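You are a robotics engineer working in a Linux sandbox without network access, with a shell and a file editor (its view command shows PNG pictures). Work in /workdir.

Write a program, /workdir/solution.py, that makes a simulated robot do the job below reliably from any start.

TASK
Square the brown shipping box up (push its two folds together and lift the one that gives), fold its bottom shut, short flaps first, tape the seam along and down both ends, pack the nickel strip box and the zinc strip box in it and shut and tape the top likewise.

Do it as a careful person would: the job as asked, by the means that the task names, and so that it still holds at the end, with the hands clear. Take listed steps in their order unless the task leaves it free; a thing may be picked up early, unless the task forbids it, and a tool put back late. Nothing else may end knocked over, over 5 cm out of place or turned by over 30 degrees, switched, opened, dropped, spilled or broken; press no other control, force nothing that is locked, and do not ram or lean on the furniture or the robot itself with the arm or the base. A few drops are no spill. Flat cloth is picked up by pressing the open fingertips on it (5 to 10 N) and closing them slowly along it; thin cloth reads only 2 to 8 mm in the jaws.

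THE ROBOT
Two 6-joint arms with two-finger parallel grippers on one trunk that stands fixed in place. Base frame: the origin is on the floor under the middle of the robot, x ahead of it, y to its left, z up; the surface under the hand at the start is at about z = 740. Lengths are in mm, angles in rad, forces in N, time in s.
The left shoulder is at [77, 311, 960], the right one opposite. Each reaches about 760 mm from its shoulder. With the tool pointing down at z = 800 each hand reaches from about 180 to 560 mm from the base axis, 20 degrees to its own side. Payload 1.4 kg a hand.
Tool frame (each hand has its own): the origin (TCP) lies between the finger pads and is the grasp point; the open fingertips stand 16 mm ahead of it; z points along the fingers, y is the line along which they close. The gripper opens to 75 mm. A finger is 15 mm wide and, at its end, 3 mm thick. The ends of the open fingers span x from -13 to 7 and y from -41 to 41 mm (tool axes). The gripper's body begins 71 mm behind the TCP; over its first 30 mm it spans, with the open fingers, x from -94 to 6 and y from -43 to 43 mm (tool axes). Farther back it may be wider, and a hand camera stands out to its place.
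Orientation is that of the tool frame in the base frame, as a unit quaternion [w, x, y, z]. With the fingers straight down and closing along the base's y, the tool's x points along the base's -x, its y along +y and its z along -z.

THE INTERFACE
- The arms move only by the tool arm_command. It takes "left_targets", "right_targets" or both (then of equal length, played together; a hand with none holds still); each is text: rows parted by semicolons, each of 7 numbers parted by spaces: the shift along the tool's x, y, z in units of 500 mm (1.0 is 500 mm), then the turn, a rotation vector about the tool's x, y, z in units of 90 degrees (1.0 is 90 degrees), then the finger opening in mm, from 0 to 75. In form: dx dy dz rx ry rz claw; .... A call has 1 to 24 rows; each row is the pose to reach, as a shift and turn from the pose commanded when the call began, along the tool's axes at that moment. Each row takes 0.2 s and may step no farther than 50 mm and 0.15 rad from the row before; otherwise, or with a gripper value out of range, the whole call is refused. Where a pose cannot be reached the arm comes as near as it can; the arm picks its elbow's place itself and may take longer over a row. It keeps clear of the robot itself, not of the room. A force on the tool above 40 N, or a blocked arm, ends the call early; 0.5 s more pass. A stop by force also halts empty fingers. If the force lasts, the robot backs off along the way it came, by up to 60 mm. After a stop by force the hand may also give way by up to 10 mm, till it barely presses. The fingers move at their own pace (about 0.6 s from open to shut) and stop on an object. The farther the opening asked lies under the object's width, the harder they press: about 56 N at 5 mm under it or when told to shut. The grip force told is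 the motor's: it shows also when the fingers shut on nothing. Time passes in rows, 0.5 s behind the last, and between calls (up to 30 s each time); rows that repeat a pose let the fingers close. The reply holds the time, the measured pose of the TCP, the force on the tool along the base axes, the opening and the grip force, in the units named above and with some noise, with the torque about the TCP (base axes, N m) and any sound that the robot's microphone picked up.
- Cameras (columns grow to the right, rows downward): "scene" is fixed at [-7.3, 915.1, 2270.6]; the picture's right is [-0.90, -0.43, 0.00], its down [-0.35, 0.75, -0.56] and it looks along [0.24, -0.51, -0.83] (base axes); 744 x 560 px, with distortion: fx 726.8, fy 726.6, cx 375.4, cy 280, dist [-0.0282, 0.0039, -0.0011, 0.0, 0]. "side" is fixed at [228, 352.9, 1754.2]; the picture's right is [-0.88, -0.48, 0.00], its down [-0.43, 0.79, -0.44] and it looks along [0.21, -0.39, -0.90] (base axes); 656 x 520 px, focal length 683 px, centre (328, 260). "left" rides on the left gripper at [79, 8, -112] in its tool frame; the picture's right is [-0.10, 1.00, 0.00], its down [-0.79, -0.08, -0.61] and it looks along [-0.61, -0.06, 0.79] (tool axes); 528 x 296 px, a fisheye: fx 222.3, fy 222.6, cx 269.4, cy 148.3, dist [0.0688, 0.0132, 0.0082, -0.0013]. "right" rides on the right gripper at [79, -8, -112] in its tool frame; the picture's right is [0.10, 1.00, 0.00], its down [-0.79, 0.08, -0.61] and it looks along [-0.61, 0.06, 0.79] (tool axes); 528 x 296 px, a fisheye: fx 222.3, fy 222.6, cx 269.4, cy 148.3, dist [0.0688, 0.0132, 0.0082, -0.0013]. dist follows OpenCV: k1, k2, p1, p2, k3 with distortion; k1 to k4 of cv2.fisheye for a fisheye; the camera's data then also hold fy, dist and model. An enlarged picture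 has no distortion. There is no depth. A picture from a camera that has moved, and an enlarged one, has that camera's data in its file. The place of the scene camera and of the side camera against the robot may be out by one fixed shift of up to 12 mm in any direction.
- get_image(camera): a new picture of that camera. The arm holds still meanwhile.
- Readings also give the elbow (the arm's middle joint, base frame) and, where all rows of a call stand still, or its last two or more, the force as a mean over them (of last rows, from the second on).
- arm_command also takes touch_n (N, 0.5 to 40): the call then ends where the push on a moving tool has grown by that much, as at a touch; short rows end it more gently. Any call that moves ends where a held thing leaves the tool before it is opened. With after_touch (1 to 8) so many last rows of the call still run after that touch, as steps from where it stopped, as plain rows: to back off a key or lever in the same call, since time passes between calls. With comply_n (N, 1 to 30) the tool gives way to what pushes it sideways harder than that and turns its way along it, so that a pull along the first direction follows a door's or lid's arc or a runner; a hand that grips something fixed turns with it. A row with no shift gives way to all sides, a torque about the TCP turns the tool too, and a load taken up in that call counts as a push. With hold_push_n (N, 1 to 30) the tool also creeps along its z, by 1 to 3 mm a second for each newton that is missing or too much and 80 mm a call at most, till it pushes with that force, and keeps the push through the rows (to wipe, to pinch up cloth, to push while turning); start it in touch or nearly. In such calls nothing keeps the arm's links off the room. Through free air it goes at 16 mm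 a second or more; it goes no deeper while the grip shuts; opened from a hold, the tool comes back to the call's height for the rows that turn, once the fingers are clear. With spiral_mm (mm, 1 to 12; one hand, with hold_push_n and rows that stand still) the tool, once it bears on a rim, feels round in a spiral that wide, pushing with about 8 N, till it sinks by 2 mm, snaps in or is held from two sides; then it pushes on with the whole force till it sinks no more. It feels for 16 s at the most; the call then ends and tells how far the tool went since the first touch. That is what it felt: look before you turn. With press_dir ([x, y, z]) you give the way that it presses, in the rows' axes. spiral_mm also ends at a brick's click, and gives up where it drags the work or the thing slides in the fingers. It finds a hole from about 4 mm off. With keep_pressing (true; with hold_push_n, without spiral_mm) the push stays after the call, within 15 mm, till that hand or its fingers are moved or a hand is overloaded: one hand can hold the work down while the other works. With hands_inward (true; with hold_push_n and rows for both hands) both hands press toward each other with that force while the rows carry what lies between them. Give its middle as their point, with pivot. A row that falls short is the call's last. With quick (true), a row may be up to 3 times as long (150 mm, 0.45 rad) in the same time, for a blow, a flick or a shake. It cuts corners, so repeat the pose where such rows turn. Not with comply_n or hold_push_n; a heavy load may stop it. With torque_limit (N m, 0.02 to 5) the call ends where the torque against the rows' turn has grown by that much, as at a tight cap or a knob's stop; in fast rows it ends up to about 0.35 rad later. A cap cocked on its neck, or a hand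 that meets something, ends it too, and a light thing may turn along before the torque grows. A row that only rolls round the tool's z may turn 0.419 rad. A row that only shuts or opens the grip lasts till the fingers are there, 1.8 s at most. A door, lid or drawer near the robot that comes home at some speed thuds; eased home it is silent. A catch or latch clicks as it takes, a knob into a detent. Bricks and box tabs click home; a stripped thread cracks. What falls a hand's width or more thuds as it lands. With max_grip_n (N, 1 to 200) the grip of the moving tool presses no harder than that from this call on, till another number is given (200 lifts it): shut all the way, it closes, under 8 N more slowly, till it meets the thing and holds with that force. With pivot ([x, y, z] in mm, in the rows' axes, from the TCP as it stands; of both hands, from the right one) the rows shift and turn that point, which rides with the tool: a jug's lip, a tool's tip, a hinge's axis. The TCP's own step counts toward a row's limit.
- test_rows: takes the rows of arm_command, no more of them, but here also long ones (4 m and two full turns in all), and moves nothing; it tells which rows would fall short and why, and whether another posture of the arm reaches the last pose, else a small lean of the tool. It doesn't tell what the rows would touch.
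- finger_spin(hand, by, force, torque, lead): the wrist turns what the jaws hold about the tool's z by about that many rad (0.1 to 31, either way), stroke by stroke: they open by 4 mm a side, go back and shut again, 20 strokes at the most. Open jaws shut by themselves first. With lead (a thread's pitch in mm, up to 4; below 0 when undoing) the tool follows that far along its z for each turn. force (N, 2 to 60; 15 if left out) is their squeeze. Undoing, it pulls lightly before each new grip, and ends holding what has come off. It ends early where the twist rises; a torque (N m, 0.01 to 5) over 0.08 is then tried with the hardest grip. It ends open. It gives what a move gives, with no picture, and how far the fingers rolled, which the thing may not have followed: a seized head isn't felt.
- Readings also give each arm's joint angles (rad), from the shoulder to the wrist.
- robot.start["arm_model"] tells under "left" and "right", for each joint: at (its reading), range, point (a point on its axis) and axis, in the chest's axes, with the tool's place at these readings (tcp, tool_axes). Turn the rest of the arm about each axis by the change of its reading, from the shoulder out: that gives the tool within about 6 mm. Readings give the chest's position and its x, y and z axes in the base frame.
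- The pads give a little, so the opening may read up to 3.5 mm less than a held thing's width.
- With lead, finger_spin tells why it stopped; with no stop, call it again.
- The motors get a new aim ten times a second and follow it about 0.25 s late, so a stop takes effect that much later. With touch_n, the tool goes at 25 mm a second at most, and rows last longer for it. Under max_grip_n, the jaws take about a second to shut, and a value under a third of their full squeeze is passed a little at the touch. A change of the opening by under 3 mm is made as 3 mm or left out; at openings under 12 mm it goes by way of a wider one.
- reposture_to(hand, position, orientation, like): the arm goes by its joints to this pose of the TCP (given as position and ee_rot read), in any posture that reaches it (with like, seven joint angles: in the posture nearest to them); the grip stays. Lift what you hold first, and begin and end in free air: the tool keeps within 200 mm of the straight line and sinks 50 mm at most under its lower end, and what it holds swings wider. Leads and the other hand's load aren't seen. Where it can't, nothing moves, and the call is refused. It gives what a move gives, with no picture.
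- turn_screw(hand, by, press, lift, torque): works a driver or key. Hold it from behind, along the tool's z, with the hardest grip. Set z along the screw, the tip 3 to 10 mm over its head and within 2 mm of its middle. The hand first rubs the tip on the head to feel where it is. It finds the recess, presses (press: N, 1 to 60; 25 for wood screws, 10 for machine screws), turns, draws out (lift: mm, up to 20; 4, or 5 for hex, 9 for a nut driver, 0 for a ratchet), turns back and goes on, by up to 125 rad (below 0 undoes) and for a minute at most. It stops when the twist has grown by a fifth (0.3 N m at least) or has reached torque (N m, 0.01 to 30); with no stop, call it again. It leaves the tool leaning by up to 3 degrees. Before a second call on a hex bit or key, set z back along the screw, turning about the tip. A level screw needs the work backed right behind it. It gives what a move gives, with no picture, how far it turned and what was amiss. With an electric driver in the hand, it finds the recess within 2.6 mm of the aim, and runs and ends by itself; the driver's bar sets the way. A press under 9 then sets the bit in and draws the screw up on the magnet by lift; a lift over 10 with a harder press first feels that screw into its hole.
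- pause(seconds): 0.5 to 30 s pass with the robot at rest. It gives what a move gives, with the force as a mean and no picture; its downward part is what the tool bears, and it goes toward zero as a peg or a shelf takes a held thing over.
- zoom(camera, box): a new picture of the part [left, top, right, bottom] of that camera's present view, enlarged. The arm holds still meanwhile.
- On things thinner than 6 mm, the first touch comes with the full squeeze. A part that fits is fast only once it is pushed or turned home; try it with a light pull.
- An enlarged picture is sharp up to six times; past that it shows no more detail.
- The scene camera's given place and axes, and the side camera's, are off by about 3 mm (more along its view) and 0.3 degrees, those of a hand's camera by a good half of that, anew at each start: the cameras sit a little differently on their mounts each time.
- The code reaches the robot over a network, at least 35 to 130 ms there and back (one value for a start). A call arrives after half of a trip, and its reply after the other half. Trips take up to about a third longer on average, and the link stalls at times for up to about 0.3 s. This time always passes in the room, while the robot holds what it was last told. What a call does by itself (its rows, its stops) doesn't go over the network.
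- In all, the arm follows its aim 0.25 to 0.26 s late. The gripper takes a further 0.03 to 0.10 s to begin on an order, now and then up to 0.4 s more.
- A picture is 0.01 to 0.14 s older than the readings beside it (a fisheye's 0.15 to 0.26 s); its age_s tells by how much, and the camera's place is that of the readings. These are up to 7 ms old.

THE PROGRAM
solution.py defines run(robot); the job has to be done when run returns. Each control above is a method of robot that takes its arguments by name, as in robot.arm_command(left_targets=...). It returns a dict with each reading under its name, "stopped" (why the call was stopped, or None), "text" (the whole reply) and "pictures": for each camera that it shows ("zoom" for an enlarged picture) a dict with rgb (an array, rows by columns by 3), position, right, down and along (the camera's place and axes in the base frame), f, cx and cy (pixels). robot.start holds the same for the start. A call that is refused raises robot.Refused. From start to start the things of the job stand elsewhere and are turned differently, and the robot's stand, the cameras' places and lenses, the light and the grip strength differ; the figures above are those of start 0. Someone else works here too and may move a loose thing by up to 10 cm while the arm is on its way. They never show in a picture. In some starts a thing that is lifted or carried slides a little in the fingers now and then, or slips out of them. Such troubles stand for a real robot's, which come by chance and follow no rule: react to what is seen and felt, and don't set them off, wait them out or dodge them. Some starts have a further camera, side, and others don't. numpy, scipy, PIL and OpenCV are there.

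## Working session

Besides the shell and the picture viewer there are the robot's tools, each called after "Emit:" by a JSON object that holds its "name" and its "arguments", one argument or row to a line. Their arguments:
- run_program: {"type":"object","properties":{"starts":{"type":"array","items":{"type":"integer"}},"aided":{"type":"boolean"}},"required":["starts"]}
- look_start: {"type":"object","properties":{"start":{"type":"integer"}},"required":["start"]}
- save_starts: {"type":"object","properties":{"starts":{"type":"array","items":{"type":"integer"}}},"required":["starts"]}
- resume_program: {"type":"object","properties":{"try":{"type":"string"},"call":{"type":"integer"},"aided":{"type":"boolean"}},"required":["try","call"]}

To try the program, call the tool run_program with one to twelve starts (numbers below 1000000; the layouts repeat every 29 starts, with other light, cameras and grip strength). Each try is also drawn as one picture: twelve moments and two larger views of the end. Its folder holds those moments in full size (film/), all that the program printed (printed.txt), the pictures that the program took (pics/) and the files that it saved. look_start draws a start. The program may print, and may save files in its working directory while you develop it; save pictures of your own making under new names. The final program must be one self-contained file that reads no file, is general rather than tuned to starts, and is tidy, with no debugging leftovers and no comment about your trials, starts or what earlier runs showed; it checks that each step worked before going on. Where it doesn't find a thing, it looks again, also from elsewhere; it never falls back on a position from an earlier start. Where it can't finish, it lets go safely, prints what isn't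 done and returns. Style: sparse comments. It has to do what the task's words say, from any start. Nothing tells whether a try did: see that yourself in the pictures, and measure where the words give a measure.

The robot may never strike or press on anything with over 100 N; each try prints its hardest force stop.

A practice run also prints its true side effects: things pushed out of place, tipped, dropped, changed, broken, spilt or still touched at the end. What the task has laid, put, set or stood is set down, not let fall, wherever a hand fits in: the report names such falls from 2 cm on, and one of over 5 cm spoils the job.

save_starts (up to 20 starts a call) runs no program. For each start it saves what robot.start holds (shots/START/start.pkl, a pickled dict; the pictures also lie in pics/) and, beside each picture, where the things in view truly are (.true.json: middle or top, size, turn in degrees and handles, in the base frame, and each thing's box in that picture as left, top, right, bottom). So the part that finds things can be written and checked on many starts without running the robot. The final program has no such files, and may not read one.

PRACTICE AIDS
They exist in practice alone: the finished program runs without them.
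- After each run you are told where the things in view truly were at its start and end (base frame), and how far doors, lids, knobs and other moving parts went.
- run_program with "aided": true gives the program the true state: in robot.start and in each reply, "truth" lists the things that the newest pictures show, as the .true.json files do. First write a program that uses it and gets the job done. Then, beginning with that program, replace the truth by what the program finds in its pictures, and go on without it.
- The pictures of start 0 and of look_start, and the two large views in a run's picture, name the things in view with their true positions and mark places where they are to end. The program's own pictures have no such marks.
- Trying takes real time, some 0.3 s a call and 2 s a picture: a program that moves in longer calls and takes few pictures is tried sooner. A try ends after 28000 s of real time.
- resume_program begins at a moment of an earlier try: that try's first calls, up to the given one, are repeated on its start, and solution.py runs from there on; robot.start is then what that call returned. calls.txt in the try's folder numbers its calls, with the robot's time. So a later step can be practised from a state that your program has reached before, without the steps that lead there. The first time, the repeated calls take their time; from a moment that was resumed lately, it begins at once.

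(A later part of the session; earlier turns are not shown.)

```bash
cd /workdir; cat src/j_job.py
```

```text
# ---------------------------------------------------------------- the job

SPRUNG = 78, 52  # the angles to which folded short and long flaps spring back


def apart(a, b):
    return norm(a[:2] - b[:2]), abs(wrap(a[2] - b[2], 180))


class Job(Handler):
    def __init__(self, robot):
        super().__init__(robot)
        self.taped, self.patched, self.inside, self.packed = set(), set(), {}, False
        self.aimed, self.tried = None, Counter()

    def meet(self, goals):
        """Brings the hands to where a step on the box begins, and sees that the box is still there."""
        for arm, goal in goals.items():
            self.travel(arm, goal, hold=2)
        self.confirm_box(*self.both)

    def drag(self, x):
        """Slides and turns the flat box to its site under two fingertips."""
        site = self.sites["flat"]
        self.clear_table()
        places = sweep(x[:3], vec(*site[:2], x[2] + np.clip(wrap(site[2] - x[2]), -100, 100)), (0, -70))

        def way(arm, slant, lean, pitch):
            spot = Rz(slant - (places[0][2] + places[-1][2]) / 2) @ Y * 100 * arm.side + (0, -70, 7)
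            return [Goal(from_local(place, spot), Rx(-arm.side * lean) @ Ry(-pitch) @ DOWN, 0, -4 * Z) for place in places]

        def margins(arm, *option):
            return np.r_[self.margins(arm, way(arm, *option)[::3], ("arm", "table", "box")), 35 - abs(option[0]) / 4]

        slants = {slant: {arm: best_of(product([slant], (15, 30), (0, 15, 30)), lambda o: margins(arm, *o)) for arm in self.both}
                  for slant in (0, 20, -20)}
        choice = best_of(slants.values(), lambda options: [margins(arm, *options[arm]) for arm in self.both])
        ways = {arm: way(arm, *choice[arm]) for arm in self.both}
        self.log("drag", list(choice.values()), [margins(arm, *choice[arm]).min() for arm in self.both])
        self.meet({arm: goals[0].but(60 * Z, force=0 * Z) for arm, goals in ways.items()})
        self.expect(lies(places[-1]), lies(places[-1], 15))
        self.move({arm: [goals[0].but(force=0 * Z), goals[0]] for arm, goals in ways.items()}, step=7, hold=2)
        self.move(ways, step=12, hold=2)
        self.firm_up(*self.both)
        self.log("dragged", *[arm.lag() for arm in self.both], *[arm.goal.force for arm in self.both])
        self.move({arm: [arm.goal.but(force=0 * Z), arm.goal.but(60 * Z, force=0 * Z)] for arm in self.both})

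    def open_box(self, x):
        """Pushes the two folds together, lifts the one that gives, and takes the wall past upright to spring back square."""
        left, right = self.both

        def go(a=None, b=None, **options):
            self.move({arm: framed(x, goals) for arm, goals in ((left, a), (right, b)) if goals}, **options)

        def check(most):
            lags = [Rz(-x[2]) @ arm.lag() for arm in self.both]
            self.log("  lags", *lags)
            if lags[0][1] < -most or lags[0][2] > 10 or lags[1][1] > most or lags[1][2] < -most:
                raise Trouble("a fingertip has slipped off its fold")
            if lags[1][1] < -48:
                go(b=[lifter(-225, 70), lifter(-235, 33), lifter(-240, 8), lifter(-255, 8)], step=10)
                raise Trouble("the fold does not give")

        self.sites["flat"], shear = x[:3], x[3]
        self.clear_table()
        start = lifter(-251, 3, 0) if shear < 7 else rising_wall(shear).but(vec(0, -22, -6), force=0 * Z)
        self.meet({left: framed(x, backstop(50)), right: framed(x, start.but(47 * Z))})
        self.expect(*(lies(x, angle) for angle in (90, FLAT, 18, 40, 65)))
        go(backstop(3, 0, 2), start.but(force=-2 * Z * (shear < 7)), step=7, hold=2)
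        if shear < 7:
            floor = to_local(x, right.point(start.at))[2]
            go(b=[lifter(-249, floor + 5, 0), lifter(-216, floor + 4, 0)], step=5)
            fold = to_local(x, right.point(start.at))[1]
            x, shear = np.r_[from_local(x, (fold + 235) * Y)[:2], x[2]], 13
            self.log("fold", floor, fold, to_local(x, left.point(left.goal.at)))
            stop = to_local(x, left.goal.p)[1] - 111
            go(backstop(6).but((stop + 12) * Y), lifter(-243, 16, 0))  # a fold that has ridden up drops back
            self.grip(right, 7)
            go(backstop(3, 0, 2).but((stop + 4) * Y), lifter(-239, 5, force=(0, 0, -2)), step=5, hold=2)
            go(backstop(3, 6, 4).but(stop * Y), lifter(-235, 5, force=(0, 8, -2)))
            check(16)
            go(backstop(3, 8, 5).but(stop * Y), lifter(-235, 33, force=(0, 8, 0)), step=5, hold=2)
            check(18)
            go(backstop(3, 24, 5).but(stop * Y), lifter(-235, 33, force=(0, 24, -2.4)), hold=3)
            check(24)
            self.wait(5)
        stop = to_local(x, left.goal.p)[1] - 111
        for angles in np.array_split(np.linspace(shear, 90, 24)[1:], 5):
            go([backstop(3, max(wall_push(a), 3), 5).but(stop * Y) for a in angles], [rising_wall(a) for a in angles], step=10, hold=0)
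            check(45)
        go([backstop(3).but(stop * Y), backstop(38).but(30 * Y), backstop(133).but(130 * Y)])
        go(b=on_fold(90, 4), hold=2)
        go(b=[on_fold(a, 4) if a < 112 else on_fold(a, 0, 132) for a in range(95, 141, 5)], hold=3)
        self.wait(5)
        go(b=[*(on_fold(a) for a in range(135, 109, -5)), on_fold(100, 0, 160), on_fold(90, 0, 190)])

    def trim_square(self, x):
        """Rocks the box by its upper fold until it stands square."""
        goal = 90 + np.clip((90 - x[3]) * 1.2, -25, 25)
        self.meet({self.right: framed(x, on_fold(x[3], 0, 175))})
        self.expect(lies(x, 90), lies(x, x[3]))
        self.move({self.right: framed(x, [on_fold(x[3], 0, 150), on_fold(x[3], 4)])}, step=8, hold=2)
        self.move({self.right: framed(x, [on_fold(a, 4) for a in np.linspace(x[3], goal, 6)])}, step=8, hold=4)
        self.move({self.right: framed(x, [on_fold((goal + 90) / 2, 0, 150), on_fold(90, 0, 190)])}, step=8)

    def stand_up(self, x):
        arm, site = self.right, self.sites["bottom flaps"]
        self.meet({arm: framed(x, HOOKING[0])})
        self.expect(stands("bottom", site), lies(x, 90))
        self.move({arm: framed(x, HOOKING[1:3])}, step=15)
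        self.move({arm: framed(x, HOOKING[3:])}, step=10)
        self.grip(arm, 0)
        self.check_grip(arm, "box")
        *carry, down, away = raising(x[:3], crosswise(site))
        self.move({arm: carry}, step=20)
        self.move({arm: down}, step=5, hold=2)
        self.grip(arm, 40)
        self.move({arm: away})

    def aim_for(self, site, x):
        """The site, moved against the miss of the last try at it."""
        if self.aimed is not None and np.less(apart(x, self.aimed), (15, 5)).all():
            site = site[:3] + np.r_[self.aimed[:2] - x[:2], wrap(self.aimed[2] - x[2], 180)] * 0.6
        self.aimed = site[:3]
        return self.aimed

    def shift_box(self, site, x):
        """Takes the standing box by a long flap and turns it to a site."""
        def way(option):
            _, side, roll, turn, pitch = option
            return [framed(place, round_long(side, roll, pitch), RIM[self.up]) for place in sweep(x[:3], vec(site[0], site[1], turn))]

        def margins(option):
            goals = way(option)
            return [self.margins(option[0], goals[::2] + [goals[0].but(70 * Z), goals[-1].but(70 * Z)], MOVABLE),
                    60 - abs(option[3] - x[2]) / 4 - abs(option[4]) / 2]

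        site = self.aim_for(site, x)
        nearest = x[2] + wrap(site[2] - x[2], 180)
        turns = {nearest, nearest - 180 * np.sign(nearest - x[2])} if abs(nearest - x[2]) > 60 else {nearest}
        option = best_of(product(self.both, (-1, 1), (0, 180), turns, (0, 15, 30, -12)), margins)
        self.log("shift", option[0].name, option[1:], np.min(margins(option)[0]))
        arm, goals = option[0], way(option)
        self.meet({arm: goals[0].but(70 * Z)})
        self.expect((self.up, np.r_[site[:2], option[3], x[3:]]), (self.up, x))
        self.move({arm: goals[0]}, step=20, hold=2)
        self.grip(arm, 0)
        self.check_grip(arm, "box")
        self.move({arm: [goal.but(10 * Z, gap=0) for goal in goals] + [goals[-1].but(-Z, gap=0)]}, step=15, hold=2)
        self.grip(arm, 40)
        self.move({arm: arm.goal.but(70 * Z)})

    def straighten(self, x):
        """Bends back a long flap that leans in and would stop the short ones."""
        def way(arm, roll, pitch):
            grip = round_long(side, roll, pitch).but(-35 * sin(lean) * side * Y, gap=60)
            bent = [round_long(side, roll, pitch, bend).but(gap=0, force=-4 * Z) for bend in (3, min(0.8 * lean + 6, 35))]
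            return framed(x, [grip.but(70 * Z), grip, *bent], RIM[self.up])

        side, lean = 1 if x[6] > x[4] else -1, max(x[4], x[6])
        option = best_of(product(self.both, (0, 180), (0, 15, 30, -12)), lambda o: [self.margins(o[0], way(*o), MOVABLE), 60 - abs(o[2]) / 2])
        arm, (above, grip, upright, bent) = option[0], way(*option)
        self.log("straighten", arm.name, option[1:], side, lean)
        self.meet({arm: above})
        self.expect((self.up, np.where(np.arange(8) == 5 + side, 0, x)), (self.up, x))
        self.move({arm: grip}, step=20, hold=2)
        self.grip(arm, 0)
        self.check_grip(arm, "box")
        self.move({arm: [upright, bent]}, step=5, turn=0.05)
        self.wait(8)
        self.move({arm: upright.but(force=0 * Z)}, step=5, turn=0.05)
        self.grip(arm, 40)
        self.move({arm: arm.goal.but(70 * Z)})

    def fold_short(self, x):
        """Bends both short flaps far in, so that they spring back no farther than to nearly shut."""
        def way(arm, *poses):
            least = flap_angle(x, Rz(frame[2]) @ Y * arm.side) - 10
            goals = [on_short(arm.side, radius, angle, force * (angle > least), *lean) for radius, angle, force, *lean in poses]
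            return framed(frame, goals, RIM[self.up])

        def go(*poses, step):
            self.move({arm: way(arm, *poses) for arm in self.both}, step=step)

        frame = crosswise(x)
        self.meet({arm: way(arm, (95, -35, 0))[0] for arm in self.both})
        self.expect(*((self.up, np.r_[x[:5], a, x[6], b]) for a, b in product((SPRUNG[0], 0), repeat=2)))
        go((66, -25, 0), (62, -10, 0), step=15)
        go((60, 0, 0), (60, 15, 2), (60, 30, 3), (60, 45, 3.5), (60, 60, 4), step=8)
        go((56, 75, 4, 30), (56, 90, 4, 30), (52, 105, 5, 22), (52, 123, 5, 22), (52, 140, 5, 22), step=8)
        self.wait(60)
        go(*((52, angle, 0, 25) for angle in (120, 100, 80, 60, 30)), (100, 0, 0, 25), step=15)

    def expect_shut(self, x):
        self.expect(*(stands(self.up, x, SPRUNG[0], angle) for angle in (90, SPRUNG[1], 20)))

    def follow_box(self, frame, angle):
        """The frame of the box after it has slid aside under fingers that hold its long flaps at an angle."""
        fit = self.fit_box(*stands(self.up, frame, SPRUNG[0], angle), [self.look(who) for who in self.eyes])
        aside = to_local(frame, np.r_[fit.x[:2], 0])[1] * (fit.score > 0.5)
        return np.r_[from_local(frame, aside * Y)[:2], frame[2]], aside

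    def fold_long(self, x):
        """Shuts the long flaps; one that is caught on a short flap follows after the other has pressed that down."""
        def way(arm, *poses):
            return framed(frame, [on_long(arm.side, *pose) for pose in poses], height)

        def go(*poses):
            self.move({arm: way(arm, *poses) for arm in self.both}, step=6, hold=3)

        def span():
            return norm(self.left.point() - self.right.point())

        frame, height = lengthwise(x), RIM[self.up]
        angles = {arm: np.clip(flap_angle(x, Rz(frame[2]) @ Y * arm.side), 0, 60) for arm in self.both}
        fresh = min(angles.values()) < 25
        self.meet({arm: way(arm, (95, angles[arm] - 35))[0] for arm in self.both})
        self.expect_shut(x)
        self.move({arm: way(arm, (68, angles[arm] - 25), (64, angles[arm] - 10)) for arm in self.both}, step=15)
        if max(angles.values()) < 25:
            go((62, 0, 0), (62, 15, 5), (62, 22, 7))
            self.log("long", span())
            if span() > 104:  # both have met the short flaps, which give way slowly
                go((60, 20, 12))
                for i in range(90):
                    if span() < 92:
                        break
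                    self.wait(4)
                else:
                    self.expect(stands(self.up, x), stands(self.up, x, SPRUNG[0]))
                    raise Trouble("the short flaps are in the way")
                self.log("waited", i * 4, span())
            go((60, 33, 7))
            frame, aside = self.follow_box(frame, 35)
            self.log("aside", aside, span())
            angles = {arm: 33 + 1.3 * aside * arm.side for arm in self.both}
        order = sorted(self.both, key=angles.get, reverse=True)
        for arms in [order] if angles[order[0]] - angles[order[1]] < 15 else [order[:1], order[1:]]:
            poses = (62, 15, 5), (62, 22, 7), (60, 35, 7), (58, 45, 7), (55, 60, 6), (52, 75, 6), (50, 90, 7 if len(arms) > 1 else 10)
            self.move({arm: way(arm, *(pose for pose in poses if pose[1] > angles[arms[-1]])) for arm in arms}, step=6, hold=3)
        self.wait(30 if fresh else 3)
        frame, aside = self.follow_box(frame, 90)
        self.log("shut", aside, *[to_local(frame, arm.point(), height) for arm in self.both])
        self.expect_shut(frame)
        if not all(-11 < arm.point()[2] - height < 15 for arm in self.both):
            raise Trouble("the long flaps are not shut")
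        self.note_box(*stands(self.up, frame, 90, 90))

    def hold_shut(self):
        """Lays the left fingertip across both long flaps, to free the right hand."""
        left, right = self.both
        x, height = self.places["box"], RIM[self.up]
        self.move({left: framed(x, [on_long(1, 54, 70), on_long(1, 54, 45), holding(-70, 10, 62), holding(-70, -9, 52)], height)}, step=15)
        self.move({left: framed(x, [holding(-70, -9, 30), holding(-70, -9, 10, 4), holding(-70, -9, 0, 9)], height)}, step=8, hold=2)
        self.move({left: left.goal.but(force=-HOLD * Z), right: [right.goal.but(force=0 * Z), framed(x, on_long(-1, 70, 45), height)]}, step=15)
        self.log("held", to_local(x, left.point(), height))
        if left.point()[2] < height - 12:
            raise Trouble("the fingertip has slipped between the flaps")

    def seal(self, x):
        left, right = self.both
        self.fold_long(x)
        self.hold_shut()
        self.attempt(self.take_gun, self.sites[self.up][3], arms=[right])
        taper = Taper(self)
        try:
            whole = taper.run()
        except Trouble:
            taper.give_up()
            raise
        finally:
            self.expect_shut(self.places["box"])
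        self.log("whole", whole)
        if whole or self.up in self.patched:
            self.taped.add(self.up)
        self.patched.add(self.up)
        self.move({left: [left.goal.but(force=0 * Z), left.goal.but(50 * Z, force=0 * Z)]})
        self.put_down(right, self.places["gun"])

    def carry_box(self, x, start, way, state):
        """Takes the box between two fingertips on its long walls, and leads them through places and heights."""
        x, half, bias = lengthwise(x), 73, np.zeros(3)

        def goals(place, z, out=0, squeeze=9):
            return {arm: framed(place, pinching(arm.side, -8, 0, half + out, squeeze), z).but(bias * arm.side) for arm in self.both}

        def span():
            return norm(self.left.point(self.left.goal.at) - self.right.point(self.right.goal.at))

        self.meet(goals(x, start + 110, 45, 0))
        self.expect(state, *self.expected)
        self.move(goals(x, start, 25, 0), step=20)
        self.move(goals(x, start, 5, 0), step=10)
        self.move(goals(x, start, -5, 0), step=4)
        self.move(goals(x, start, -5), hold=2)
        half = span() / 2
        x = np.r_[x[:2] + np.mean([arm.lag() @ Rz(x[2])[:, 1] for arm in self.both]) * Rz(x[2])[:2, 1], x[2]]
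        self.log("pinch", half, x)
        way = np.array([(*x, start), *way])
        for a, b in zip(way, way[1:]):
            for *place, z in np.linspace(a, b, pieces(norm((b - a) * (1, 1, 2, 1)) / 16) + 1)[1:]:
                self.move(goals(place, z), step=8, turn=0.07, hold=0)
                uneven, across = (self.left.lag() - self.right.lag()) / 2 + bias, Rz(place[2])[:, 1]
                bias = np.clip(bias - 0.6 * (uneven - across * (uneven @ across)), -25, 25)
                if span() < 2 * half - 15:
                    raise Trouble("the box has slipped from the fingers")
            self.log("swing", b, span() - 2 * half, bias)
        self.move(goals(place, z, 0, 0), step=5)
        self.move(goals(place, z, 25, 0), step=5)
        self.move(goals(place, z + 130, 50, 0))

    def slide_box(self, site, x):
        """Slides a box that has no upright flap to be taken by."""
        site, height = self.aim_for(site, x), min(RIM[self.up] - 40, 820)
        turned = x[2] + wrap(site[2] - x[2], 180)
        self.carry_box(x, height, [(*site, height)], (self.up, np.r_[site[:2], turned, x[3:]]))

    def turn_over(self, x):
        """Lifts the box low on its walls, so that it swings over, and sets it down."""
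        site, below = self.sites["landing"], 84
        start, radius, over, middle = RIM["bottom"] + 2 - below, np.hypot(110, below), site - (52, 0, 0), (x[0], *site[1:])
        way = [(*middle, start), (*middle, 935), (*over, 935), (*over, TABLE + radius * cos(20))]
        way += [(*(over + radius * (sin(a) - sin(20)) * X), TABLE - 2 + radius * cos(a)) for a in (35, 45, 52.6)]
        self.carry_box(x, start, way, stands("top", site))

    def pack(self, x):
        """Sets the next strip box down across the box's floor."""
        def way(turn):
            goal = framed(place, on_strip(turn, 0, OFF_CENTRE), TABLE + 2 * CARD).but(gap=0)
            return [self.eased(arm, goal.but(lift * Z)) for lift in range(175, 50, -20)] + [goal]

        def margins(goals):
            return [self.margins(arm, goals[::3] + goals[-1:], ("table", *MOVABLE)), 40 + 100 * (goals[0].R[2, 2] ** 2 - 1)]

        arm, x = self.left, lengthwise(x)
        inside = {**self.inside, **self.contents(x)}
        missing = [name for name in STRIPS if name not in inside]
        self.packed = not missing
        if self.packed:
            return
        name, along = missing[0], -33 if sum(inside.values()) > 0 else 33
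        place = np.r_[from_local(x, along * X)[:2], x[2]]
        *goals, goal = best_of(map(way, (90, -90)), margins)
        self.log("pack", name, margins(goals + [goal]), goal.R[:, 0])
        self.find_loose(name)
        if not self.within_reach(name):
            self.stow(name, self.obstacles["box"])
            self.find_loose(name)
        self.take_strip(name, self.places[name])
        self.meet({arm: goals[0]})
        self.check_grip(arm, name)
        self.firm_up(arm)
        self.move({arm: [g.but(force=arm.goal.force) for g in goals]}, step=15)
        self.set_down(arm, goal, gap=60)
        self.inside[name] = along
        self.move({arm: [g.but(gap=60) for g in goals[::-1]]}, step=15)

    def at_site(self, x, name, margins):
        """Whether the work meant for the named site can be done where the box is."""
        site = self.sites[name]
        here = np.r_[x[:2], x[2] if self.up == "side" else site[2] + wrap(x[2] - site[2], 180), site[3:]]
        self.log("site", name, site, worst(margins(here)), worst(margins(site)))
        self.tried[name] += 1
        return worst(margins(here)) > min(worst(margins(site)) - 4, 14) - 3 * max(self.tried[name] - 2, 0) ** 2 and apart(here, site)[0] < 45

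    def next_step(self, x):
        """What is to be done next, going by how the box stands."""
        up = self.up
        if up == "side":
            if x[3] < 25 and not self.at_site(x, "flat", lambda x: self.squaring_margins(np.r_[x, self.sites["bottom flaps"][:2]])):
                return self.drag,
            return (self.open_box if x[3] < 70 else self.trim_square if abs(x[3] - 90) > 2.5 else self.stand_up),
        if up in self.taped and min(x[4], x[6]) > 64:
            return (self.turn_over,) if up == "bottom" else None
        self.taped.discard(up)
        if up == "top" and not self.packed:
            return self.pack,
        step, name, margins, mover = self.seal, up, self.sealing_margins, self.shift_box
        if max(x[4], x[6]) > 25 and self.tried["seal", up]:
            mover = self.slide_box
        elif min(x[5], x[7]) < 55 and self.tried["fold_short", up] < 4:
            if max(x[4], x[6]) > (3 if self.tried["fold_short", up] else 5) and self.tried["straighten", up] < 4:
                return self.straighten,
            step, name, margins = self.fold_short, up + " flaps", self.short_flap_margins
        if not self.at_site(x, name, partial(margins, end=up)):
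            return mover, self.sites[name]
        self.tried[name] = 0
        return step,

    def work(self):
        troubles = 0
        while troubles < 12:
            try:
                x = self.find_box()
                step = self.next_step(x)
                if step is None:
                    return
                key = step[0].__name__, self.up
                self.tried[key] += 1
                if self.tried[key] > (7 if step[0] == self.seal else 10):
                    break
                self.log("STEP", step[0].__name__, self.up)
                step[0](*step[1:], x)
            except Trouble as trouble:
                troubles += 1
                self.log("TROUBLE", trouble)
                self.attempt(self.recover)
        raise Trouble("a step keeps failing")

    def unfinished(self):
        steps = {"squaring the box up": self.up != "side", "shutting and taping the bottom": "bottom" in self.taped,
                 "packing the strip boxes": self.packed, "shutting and taping the top": "top" in self.taped}
        return [step for step, done in steps.items() if not done] or ["putting the gun back"]


def run(robot):
    job = Job(robot)
    try:
        job.attempt(job.survey)
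        job.plan_sites()
        job.work()
        job.attempt(job.return_gun)
        job.park()
        print("The box is packed and taped.")
    except (Trouble, robot.Refused) as trouble:
        print("Not done: %s (%s)." % (", ".join(job.unfinished()), trouble))
        job.let_go()
```

```bash
cd /workdir; cat src/a_geo.py src/b_arm.py
```

```text
"""Squares a flat shipping box, shuts and tapes its bottom, packs it, shuts and tapes its top."""
import re
from collections import Counter
from contextlib import suppress
from functools import partial
from itertools import product

import cv2
import numpy as np
from scipy.optimize import minimize

X, Y, Z = np.eye(3)
DOWN = np.diag([-1.0, 1.0, -1.0])
TABLE = 740.0
rad, deg, norm = np.radians, np.degrees, np.linalg.norm


class Trouble(Exception):
    """A step did not have its effect."""


# ---------------------------------------------------------------- geometry

def vec(*values):
    return np.array(values, float)


def unit(v):
    return v / norm(v)


def cross(a, b):
    return np.array([a[1] * b[2] - a[2] * b[1], a[2] * b[0] - a[0] * b[2], a[0] * b[1] - a[1] * b[0]])


def sin(degrees):
    return np.sin(rad(degrees))


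def cos(degrees):
    return np.cos(rad(degrees))


def wrap(degrees, period=360):
    return (degrees + period / 2) % period - period / 2


def heading(v):
    return deg(np.arctan2(v[1], v[0]))


def rot(w):
    return cv2.Rodrigues(np.asarray(w, float))[0]


def rotvec(R):
    return cv2.Rodrigues(np.ascontiguousarray(R))[0].ravel()


def Rx(degrees):
    return rot(X * rad(degrees))


def Ry(degrees):
    return rot(Y * rad(degrees))


def Rz(degrees):
    return rot(Z * rad(degrees))


def from_quaternion(q):
    return rot(unit(vec(*q[1:]) + 1e-12) * 2 * np.arctan2(norm(q[1:]), q[0]))


def to_quaternion(R):
    w = rotvec(R) + 1e-12
    return np.r_[np.cos(norm(w) / 2), np.sin(norm(w) / 2) * unit(w)]


def aim(z, x_hint):
    z = unit(z)
    x = unit(x_hint - z * (x_hint @ z))
    return np.c_[x, cross(z, x), z]


def turn_about(axis, a, b):
    return np.arctan2(axis @ cross(a, b), a @ b - (a @ axis) * (b @ axis))


def block(centre, half, R=np.eye(3)):
    """A cuboid as four rows: its centre and its three half edges."""
    return np.vstack([centre, (R * half).T])


def placed(blocks, R, p):
    blocks = np.asarray(blocks) @ R.T
    blocks[:, 0] += p
    return blocks


def corners(blocks):
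    signs = np.array([(1, *s) for s in product((-1, 0, 1), repeat=3)], float)
    return (signs @ np.asarray(blocks)).reshape(-1, 3)


def distance(points, blocks):
    """Signed distance from each point to the nearest block."""
    half = norm(blocks[:, 1:], axis=2)
    local = (points[None] - blocks[:, :1]) @ (blocks[:, 1:] / half[..., None]).transpose(0, 2, 1)
    over = np.abs(local) - half[:, None]
    return (norm(np.maximum(over, 0), axis=2) + np.minimum(over.max(2), 0)).min(0)


def hits(origin, rays, blocks):
    inverse = np.linalg.inv(blocks[:, 1:])
    start = (origin - blocks[:, :1]) @ inverse
    step = rays @ inverse + 1e-12
    a, b = (-1 - start) / step, (1 - start) / step
    return (np.maximum(np.minimum(a, b).max(2), 0) < np.maximum(a, b).min(2)).any(0)


# ---------------------------------------------------------------- arms

JOINTS = [0, 1, 3, 4, 5, 6]
STIFFNESS = vec(80, 80, 80, 10, 10, 10)
FRICTION = rad(vec(0.35, 1.2, 1.2, 1.0, 0.9, 0.9))
TIP = vec(0, 0, 15)
BLOCKED = 95  # a command farther than this from the tool would stop the arm


class Chain:
    def __init__(self, model, chest):
        self.home = vec(*model["at"])[JOINTS]
        self.low, self.high = np.array(model["range"])[JOINTS].T
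        self.axes = np.array([unit(vec(*model["axis"][i])) for i in JOINTS])
        self.points = np.array(model["point"])[JOINTS] + chest
        self.p = vec(*model["tcp"]) + chest
        self.R = aim(vec(*model["tool_axes"][2]), vec(*model["tool_axes"][0]))
        self.wrist = self.points[5] + self.axes[5] * ((self.points[4] - self.points[5]) @ self.axes[5])

    def links(self, q):
        R, t, axes, points = np.eye(3), np.zeros(3), [], []
        for axis, point, angle in zip(self.axes, self.points, q - self.home):
            axes.append(R @ axis)
            points.append(R @ point + t)
            R = R @ rot(axis * angle)
            t = points[-1] - R @ point
        return R @ self.p + t, R @ self.R, np.array(axes), np.array(points)

    def pose(self, q):
        return self.links(q)[:2]

    def solve(self, p, R, offsets=0):
        """Joint angles for a pose, and how many degrees they keep from the nearest limit."""
        A, P, R = self.axes, self.points, R @ self.R.T
        wrist = p + R @ (self.wrist - self.p) - P[0]
        base = turn_about(A[0], self.wrist - P[0], wrist)
        back = rot(-base * A[0])
        wrist, R = back @ wrist + P[0], back @ R
        side = np.arccos(np.clip(R @ A[5] @ A[1], -1, 1)) - np.arccos(A[5] @ A[1])
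        side *= np.sign(A[4] @ cross(A[1], A[5]))
        pitch = turn_about(A[1], rot(side * A[4]) @ A[5], R @ A[5])
        roll = turn_about(A[5], self.R[:, 0], rot(-side * A[4]) @ rot(-pitch * A[1]) @ R @ self.R[:, 0])
        span = wrist - rot(pitch * A[1]) @ (self.wrist - P[3]) - P[1]
        upper, fore = P[2] - P[1], P[3] - P[2]
        bend = (span @ span - upper @ upper - fore @ fore) / (2 * norm(upper) * norm(fore))
        elbow = np.arccos(np.clip(bend, -1, 0.985)) - turn_about(A[1], upper, fore)
        shoulder = turn_about(A[1], upper + rot(elbow * A[1]) @ fore, span)
        q = self.home + [base, shoulder, elbow, pitch - shoulder - elbow, side, roll]
        low, high = self.low + offsets, self.high + offsets
        q = rad(wrap(deg(q - (low + high) / 2))) + (low + high) / 2
        slack = min(deg(np.minimum(q - low, high - q).min()), (0.96 - bend) * 60)
        return np.clip(q, low, high), slack


class Goal:
    """Where the tool point `at` is to be, and the force that it is to exert there."""

    def __init__(self, p, R, gap=None, force=(0, 0, 0), at=TIP):
        self.p, self.R, self.gap, self.force, self.at = vec(*p), R, gap, vec(*force), vec(*at)

    @property
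    def tcp(self):
        return self.p - self.R @ self.at

    def but(self, shift=0, **changes):
        goal = Goal(**{**vars(self), **changes})
        goal.p = goal.p + shift
        return goal


def hand_parts(gap):
    """Convex pieces of a hand in its tool frame: two fingers, palm, camera and wrist."""
    finger = ((6, 15, 3), (-8, 15, 3), (6, -10, 11), (-32, -10, 11), (6, -32, 19), (-55, -32, 19), (-95, -52, 20),
              (6, -55, 24), (6, -20, 0), (-45, -20, 0), (6, -55, 0))
    wide = max(43, gap / 2 + 25)
    parts = [[(x, k * (gap / 2 + width), z) for x, z, width in finger] for k in (-1, 1)]
    parts += [list(product((-95, -45, 6), (-wide, 0, wide), (-56, -90))), list(product((35, 65, 100), (-22, 22), (-100, -138)))]
    parts += [[(-44 + 40 * cos(a), 40 * sin(a), z) for a in range(0, 360, 60) for z in (-110, -160, -205)]]
    return [np.array(part, float) for part in parts]


class Arm:
    """One arm. `error` holds its joint offsets and base shift; poses and goals are corrected by it."""

    def __init__(self, name, reply):
        self.name, self.side = name, 1 if name == "left" else -1
        self.chain = Chain(reply["arm_model"][name], vec(*reply["chest position"]))
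        self.error = np.zeros(9)
        self.unload()
        self.read(reply)
        self.resync()
        self.sent, self.adrift = self.chain.pose(self.joints), True

    def unload(self):
        self.load, self.grip, self.mass, self.mass_at, self.held = None, None, 0.0, np.zeros(3), np.zeros((0, 3))

    def read(self, reply):
        self.joints = vec(*reply[self.name + "_joint angles"])[JOINTS]
        self.gap = reply[self.name + "_finger_gap"]

    def resync(self):
        gap = self.goal.gap if hasattr(self, "goal") else 75
        self.q, self.lead = self.joints + self.error[:6], np.zeros(6)
        self.goal = Goal(self.point(), self.pose()[1], gap)

    def pose(self, q=None):
        p, R = self.chain.pose(self.joints + self.error[:6] if q is None else q)
        return p + self.error[6:], R

    def point(self, at=TIP):
        p, R = self.pose()
        return p + R @ at

    def lag(self):
        return self.point(self.goal.at) - self.goal.p

    def solve(self, goal):
        return self.chain.solve(goal.tcp - self.error[6:], goal.R, self.error[:6])

    def parts(self, q, gap):
        p, R, _, joints = self.chain.links(q)
        limbs = [np.array([a + (b - a) * t + 40 * d for t in (0, 0.3, 0.6, 1) for d in (X, Y, Z, -Y, -Z)])
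                 for a, b in (joints[[3, 2]], joints[[2, 1]])]
        return [part + self.error[6:] for part in [h @ R.T + p for h in hand_parts(gap) + [self.held]] + limbs]

    def body(self, q, gap):
        return np.vstack(self.parts(q, gap)[:-1])

    def fold(self, q):
        """The room between the hand's camera and the upper arm."""
        p, R, _, (_, shoulder, elbow, *_) = self.chain.links(q - self.error[:6])
        points, along = hand_parts(0)[3] @ R.T + p - shoulder, unit(elbow - shoulder)
        return norm(points - np.outer(np.clip(points @ along, 0, norm(elbow - shoulder)), along), axis=1).min() - 30

    def command(self, goal):
        """The pose to send so that the soft joints come to rest at the goal."""
        q = self.solve(goal)[0]
        self.lead = np.clip(self.lead + (q - self.q) / 0.004, -1, 1)
        self.q, self.goal = q, goal
        p, R, axes, points = self.chain.links(q)
        torque = np.cross(axes, p + R @ goal.at - points) @ goal.force
        torque += np.cross(axes, p + R @ self.mass_at - points) @ Z * 9.81 * self.mass
        give = self.lead * FRICTION + torque / 1000 / STIFFNESS
        q = q - self.error[:6] + give / max(1, norm(give @ np.cross(axes, p - points)) / BLOCKED)
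        return self.chain.pose(np.clip(q, self.chain.low + 0.005, self.chain.high - 0.005))

    def push(self):
        """The force at the tool point, from how far it is held off its goal."""
        p, R, axes, points = self.chain.links(self.q)
        J = np.cross(axes, p + R @ self.goal.at - points)
        return self.goal.force - np.linalg.solve(J.T @ (J / STIFFNESS[:, None]) / 1000, self.lag())


def between(p0, R0, p1, R1, t):
    return p0 + (p1 - p0) * t, rot(rotvec(R1 @ R0.T) * t) @ R0


def pieces(*ratios):
    return max(1, int(np.ceil(max(ratios) - 1e-6)))


def worst(margins):
    return -4 * np.log(np.exp(-np.clip(np.hstack(margins), -1000, 45) / 4).sum())


def best_of(options, margins):
    return max(options, key=lambda option: worst(margins(option)))


def optimum(options, steps, margins):
    """The best that a local search finds from the three best options."""
    def cost(x):
        return -worst(margins(vec(*x)))

    results = [minimize(cost, x, method="Nelder-Mead", options={"maxfev": 160, "initial_simplex": np.vstack([x, x + np.diag(steps)])})
               for x in sorted(options, key=cost)[:3]]
    return min(results, key=lambda result: result.fun).x


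class Arms:
    def __init__(self, robot):
        self.robot = robot
        self.left, self.right = Arm("left", robot.start), Arm("right", robot.start)
        self.both = (self.left, self.right)
        self.sounds = ""
        self.obstacles = {"shelf": [block((20, 0, 868), (152, 490, 40)), block((0, 0, 1200), (55, 55, 310))],
                          "table": [block((400, 0, TABLE - 100), (900, 1200, 100))]}

    def call(self, control, **arguments):
        reply = getattr(self.robot, control)(**arguments)
        if "left_position" in reply:
            for arm in self.both:
                arm.read(reply)
        self.sounds += str(reply.get("heard") or "")
        return reply

    def wait(self, seconds):
        for _ in range(pieces(seconds / 30)):
            self.call("pause", seconds=seconds / pieces(seconds / 30))

    def move(self, paths, step=30, turn=0.1, hold=1):
        """Leads each arm's tool through its goals, in step with the other."""
        paths = {arm: [path] if isinstance(path, Goal) else path for arm, path in paths.items()}
        rows = {arm: [] for arm in paths}
        for i in range(max(map(len, paths.values()))):
            legs = {}
            for arm, path in paths.items():
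                b, a = path[min(i, len(path) - 1)], arm.goal
                legs[arm] = a.but(p=a.tcp + a.R @ b.at), b.but(gap=a.gap if b.gap is None else b.gap)
            n = max(pieces(norm(b.p - a.p) / step, norm(rotvec(b.R @ a.R.T)) / turn, norm(b.force - a.force) / 2.5)
                    for a, b in legs.values())
            for t in np.arange(1, n + 1) / n:
                poses = {}
                for arm, (a, b) in legs.items():
                    goal = Goal(*between(a.p, a.R, b.p, b.R, t), b.gap, a.force + (b.force - a.force) * t, b.at)
                    poses[arm] = (*(rows[arm][-1][:2] if rows[arm] else arm.sent), *arm.command(goal))
                m = max(pieces(norm(p1 - p0) / 48, norm(rotvec(R1 @ R0.T)) / 0.145) for p0, R0, p1, R1 in poses.values())
                for arm in paths:
                    rows[arm] += [(*between(*poses[arm], (j + 1) / m), arm.goal.gap) for j in range(m)]
        self.send({arm: r + r[-1:] * hold for arm, r in rows.items()})

    def send(self, rows):
        while count := min(map(len, rows.values())):
            count, targets = pieces(count / pieces(count / 24)), {}
            for arm, part in rows.items():
                p0, R0 = arm.sent
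                lines = [np.r_[R0.T @ (p - p0) / 500, rotvec(R0.T @ R) / (np.pi / 2), gap] for p, R, gap in part[:count]]
                targets[arm.name + "_targets"] = "; ".join(" ".join("%.5f" % v for v in line) for line in lines)
            reply = self.call("arm_command", **targets)
            if reply["stopped"]:
                for arm in rows:
                    arm.sent, arm.adrift = arm.chain.pose(arm.joints), True
                    arm.resync()
                raise Trouble("a move was stopped: %s" % reply["stopped"])
            for arm, key in product(rows, reply):
                if key.startswith(arm.name) and "reach" in key:  # a row that falls short ends the call for both arms
                    arm.adrift, count = True, min(count, *map(int, re.findall(r"row (\d+)", reply[key]) or [count]))
            for arm, part in rows.items():
                arm.sent, rows[arm] = part[count - 1][:2], part[count:]

    def firm_up(self, *arms):
        """Adds the level force that the tools lack to stand at their goals."""
        self.move({arm: arm.goal.but(force=np.r_[np.clip(arm.push()[:2], -6, 6), arm.goal.force[2]]) for arm in arms}, hold=2)

    def grip(self, arm, gap):
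        self.move({arm: arm.goal.but(gap=gap)}, hold=4)

    def anchor(self, arm):
        """Makes the commanded pose exactly known; for use in free air."""
        p, R = arm.chain.pose(arm.joints)
        try:
            self.call("reposture_to", hand=arm.name, position=p.tolist(), orientation=to_quaternion(R).tolist(),
                      like=np.insert(arm.joints, 2, 0).tolist())
        except self.robot.Refused:
            return
        arm.resync()
        arm.sent, arm.adrift = (p, R), False

    def clearance(self, arm, postures, gap=None, ignore=()):
        gap = max(arm.gap, arm.goal.gap) if gap is None else gap
        points = np.vstack([arm.body(q, gap) for q in postures])
        room = distance(points, np.vstack([b for name, b in self.obstacles.items() if name not in ignore]))
        if "arm" not in ignore:
            other = self.right if arm is self.left else self.left
            room = np.minimum(room, norm(points[:, None] - other.body(other.q, other.gap), axis=2).min(1) - 30)
        return np.minimum(room.reshape(len(postures), -1).min(1), [arm.fold(q) for q in postures])

    def margins(self, arm, goals, ignore=(), held=None):
        """How far the goals keep from joint limits and from obstacles, both in about millimetres."""
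        postures, slacks = zip(*map(arm.solve, goals))
        before, arm.held = arm.held, arm.held if held is None else held
        room = self.clearance(arm, postures, max(goal.gap or 0 for goal in goals), ignore)
        arm.held = before
        return np.r_[2 * np.array(slacks), room]

    def eased(self, arm, goal):
        """The goal, with the hand leaning towards its shoulder as far as it must to get there."""
        axis = unit(cross(goal.p - arm.chain.points[0], Z))
        return max((goal.but(R=rot(axis * rad(a)) @ goal.R) for a in range(31)), key=lambda g: min(arm.solve(g)[1], 3))

    def home(self, arm):
        return Goal((290, 330 * arm.side, 1000), Ry(-15) @ DOWN)

    def travel(self, arm, goal, hold=1):
        """Goes to a goal by the joints, over or round what is in the way."""
        def detours(g):
            away = unit(arm.chain.points[0] * (1, 1, 0) - g.p * (1, 1, 0))
            shifts = (70 * Z, -70 * g.R[:, 2], 150 * Z + 30 * away, 60 * Z + 90 * away, 230 * Z + 70 * away)
            return [[]] + [[q] for q, slack in (arm.solve(g.but(s)) for s in shifts) if slack > -12]

        def steps(route):
            return [a + (b - a) * t for a, b in zip(route, route[1:])
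                    for n in [pieces(np.abs(b - a).max() / 0.09)] for t in np.arange(1, n + 1) / n]

        if arm.adrift:
            self.anchor(arm)
        end, home = arm.solve(goal)[0], arm.solve(self.home(arm))[0]
        gap = max(arm.gap, arm.goal.gap if goal.gap is None else goal.gap)
        routes = [[arm.q, *a, *m, *b, end] for m in ([], [home]) for a in detours(arm.goal) for b in detours(goal)]
        routes.sort(key=lambda route: np.abs(np.diff(route, axis=0)).max(1).sum() + 0.05 * len(route))
        near = np.minimum(self.clearance(arm, [arm.q, end], gap), 25) - 2
        best, best_room = None, -np.inf
        for path in map(steps, routes):
            rise = 3 * np.arange(len(path))
            room = (self.clearance(arm, path, gap) - np.minimum(22, np.minimum(near[0] + rise, near[1] + rise[::-1]))).min()
            if room > best_room:
                best, best_room = path, room
            if room >= 0:
                break
        way = [Goal(*arm.pose(q), goal.gap, at=(0, 0, 0)) for q in best[:-1]]
        pace = 0.5 if arm.load else 1
        self.move({arm: way + [goal]}, step=48 * pace, turn=0.145 * pace, hold=hold)
        if arm.adrift:
            self.anchor(arm)
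            self.move({arm: goal}, hold=hold)

    def park(self, *arms):
        for arm in arms or self.both:
            self.travel(arm, self.home(arm))
```

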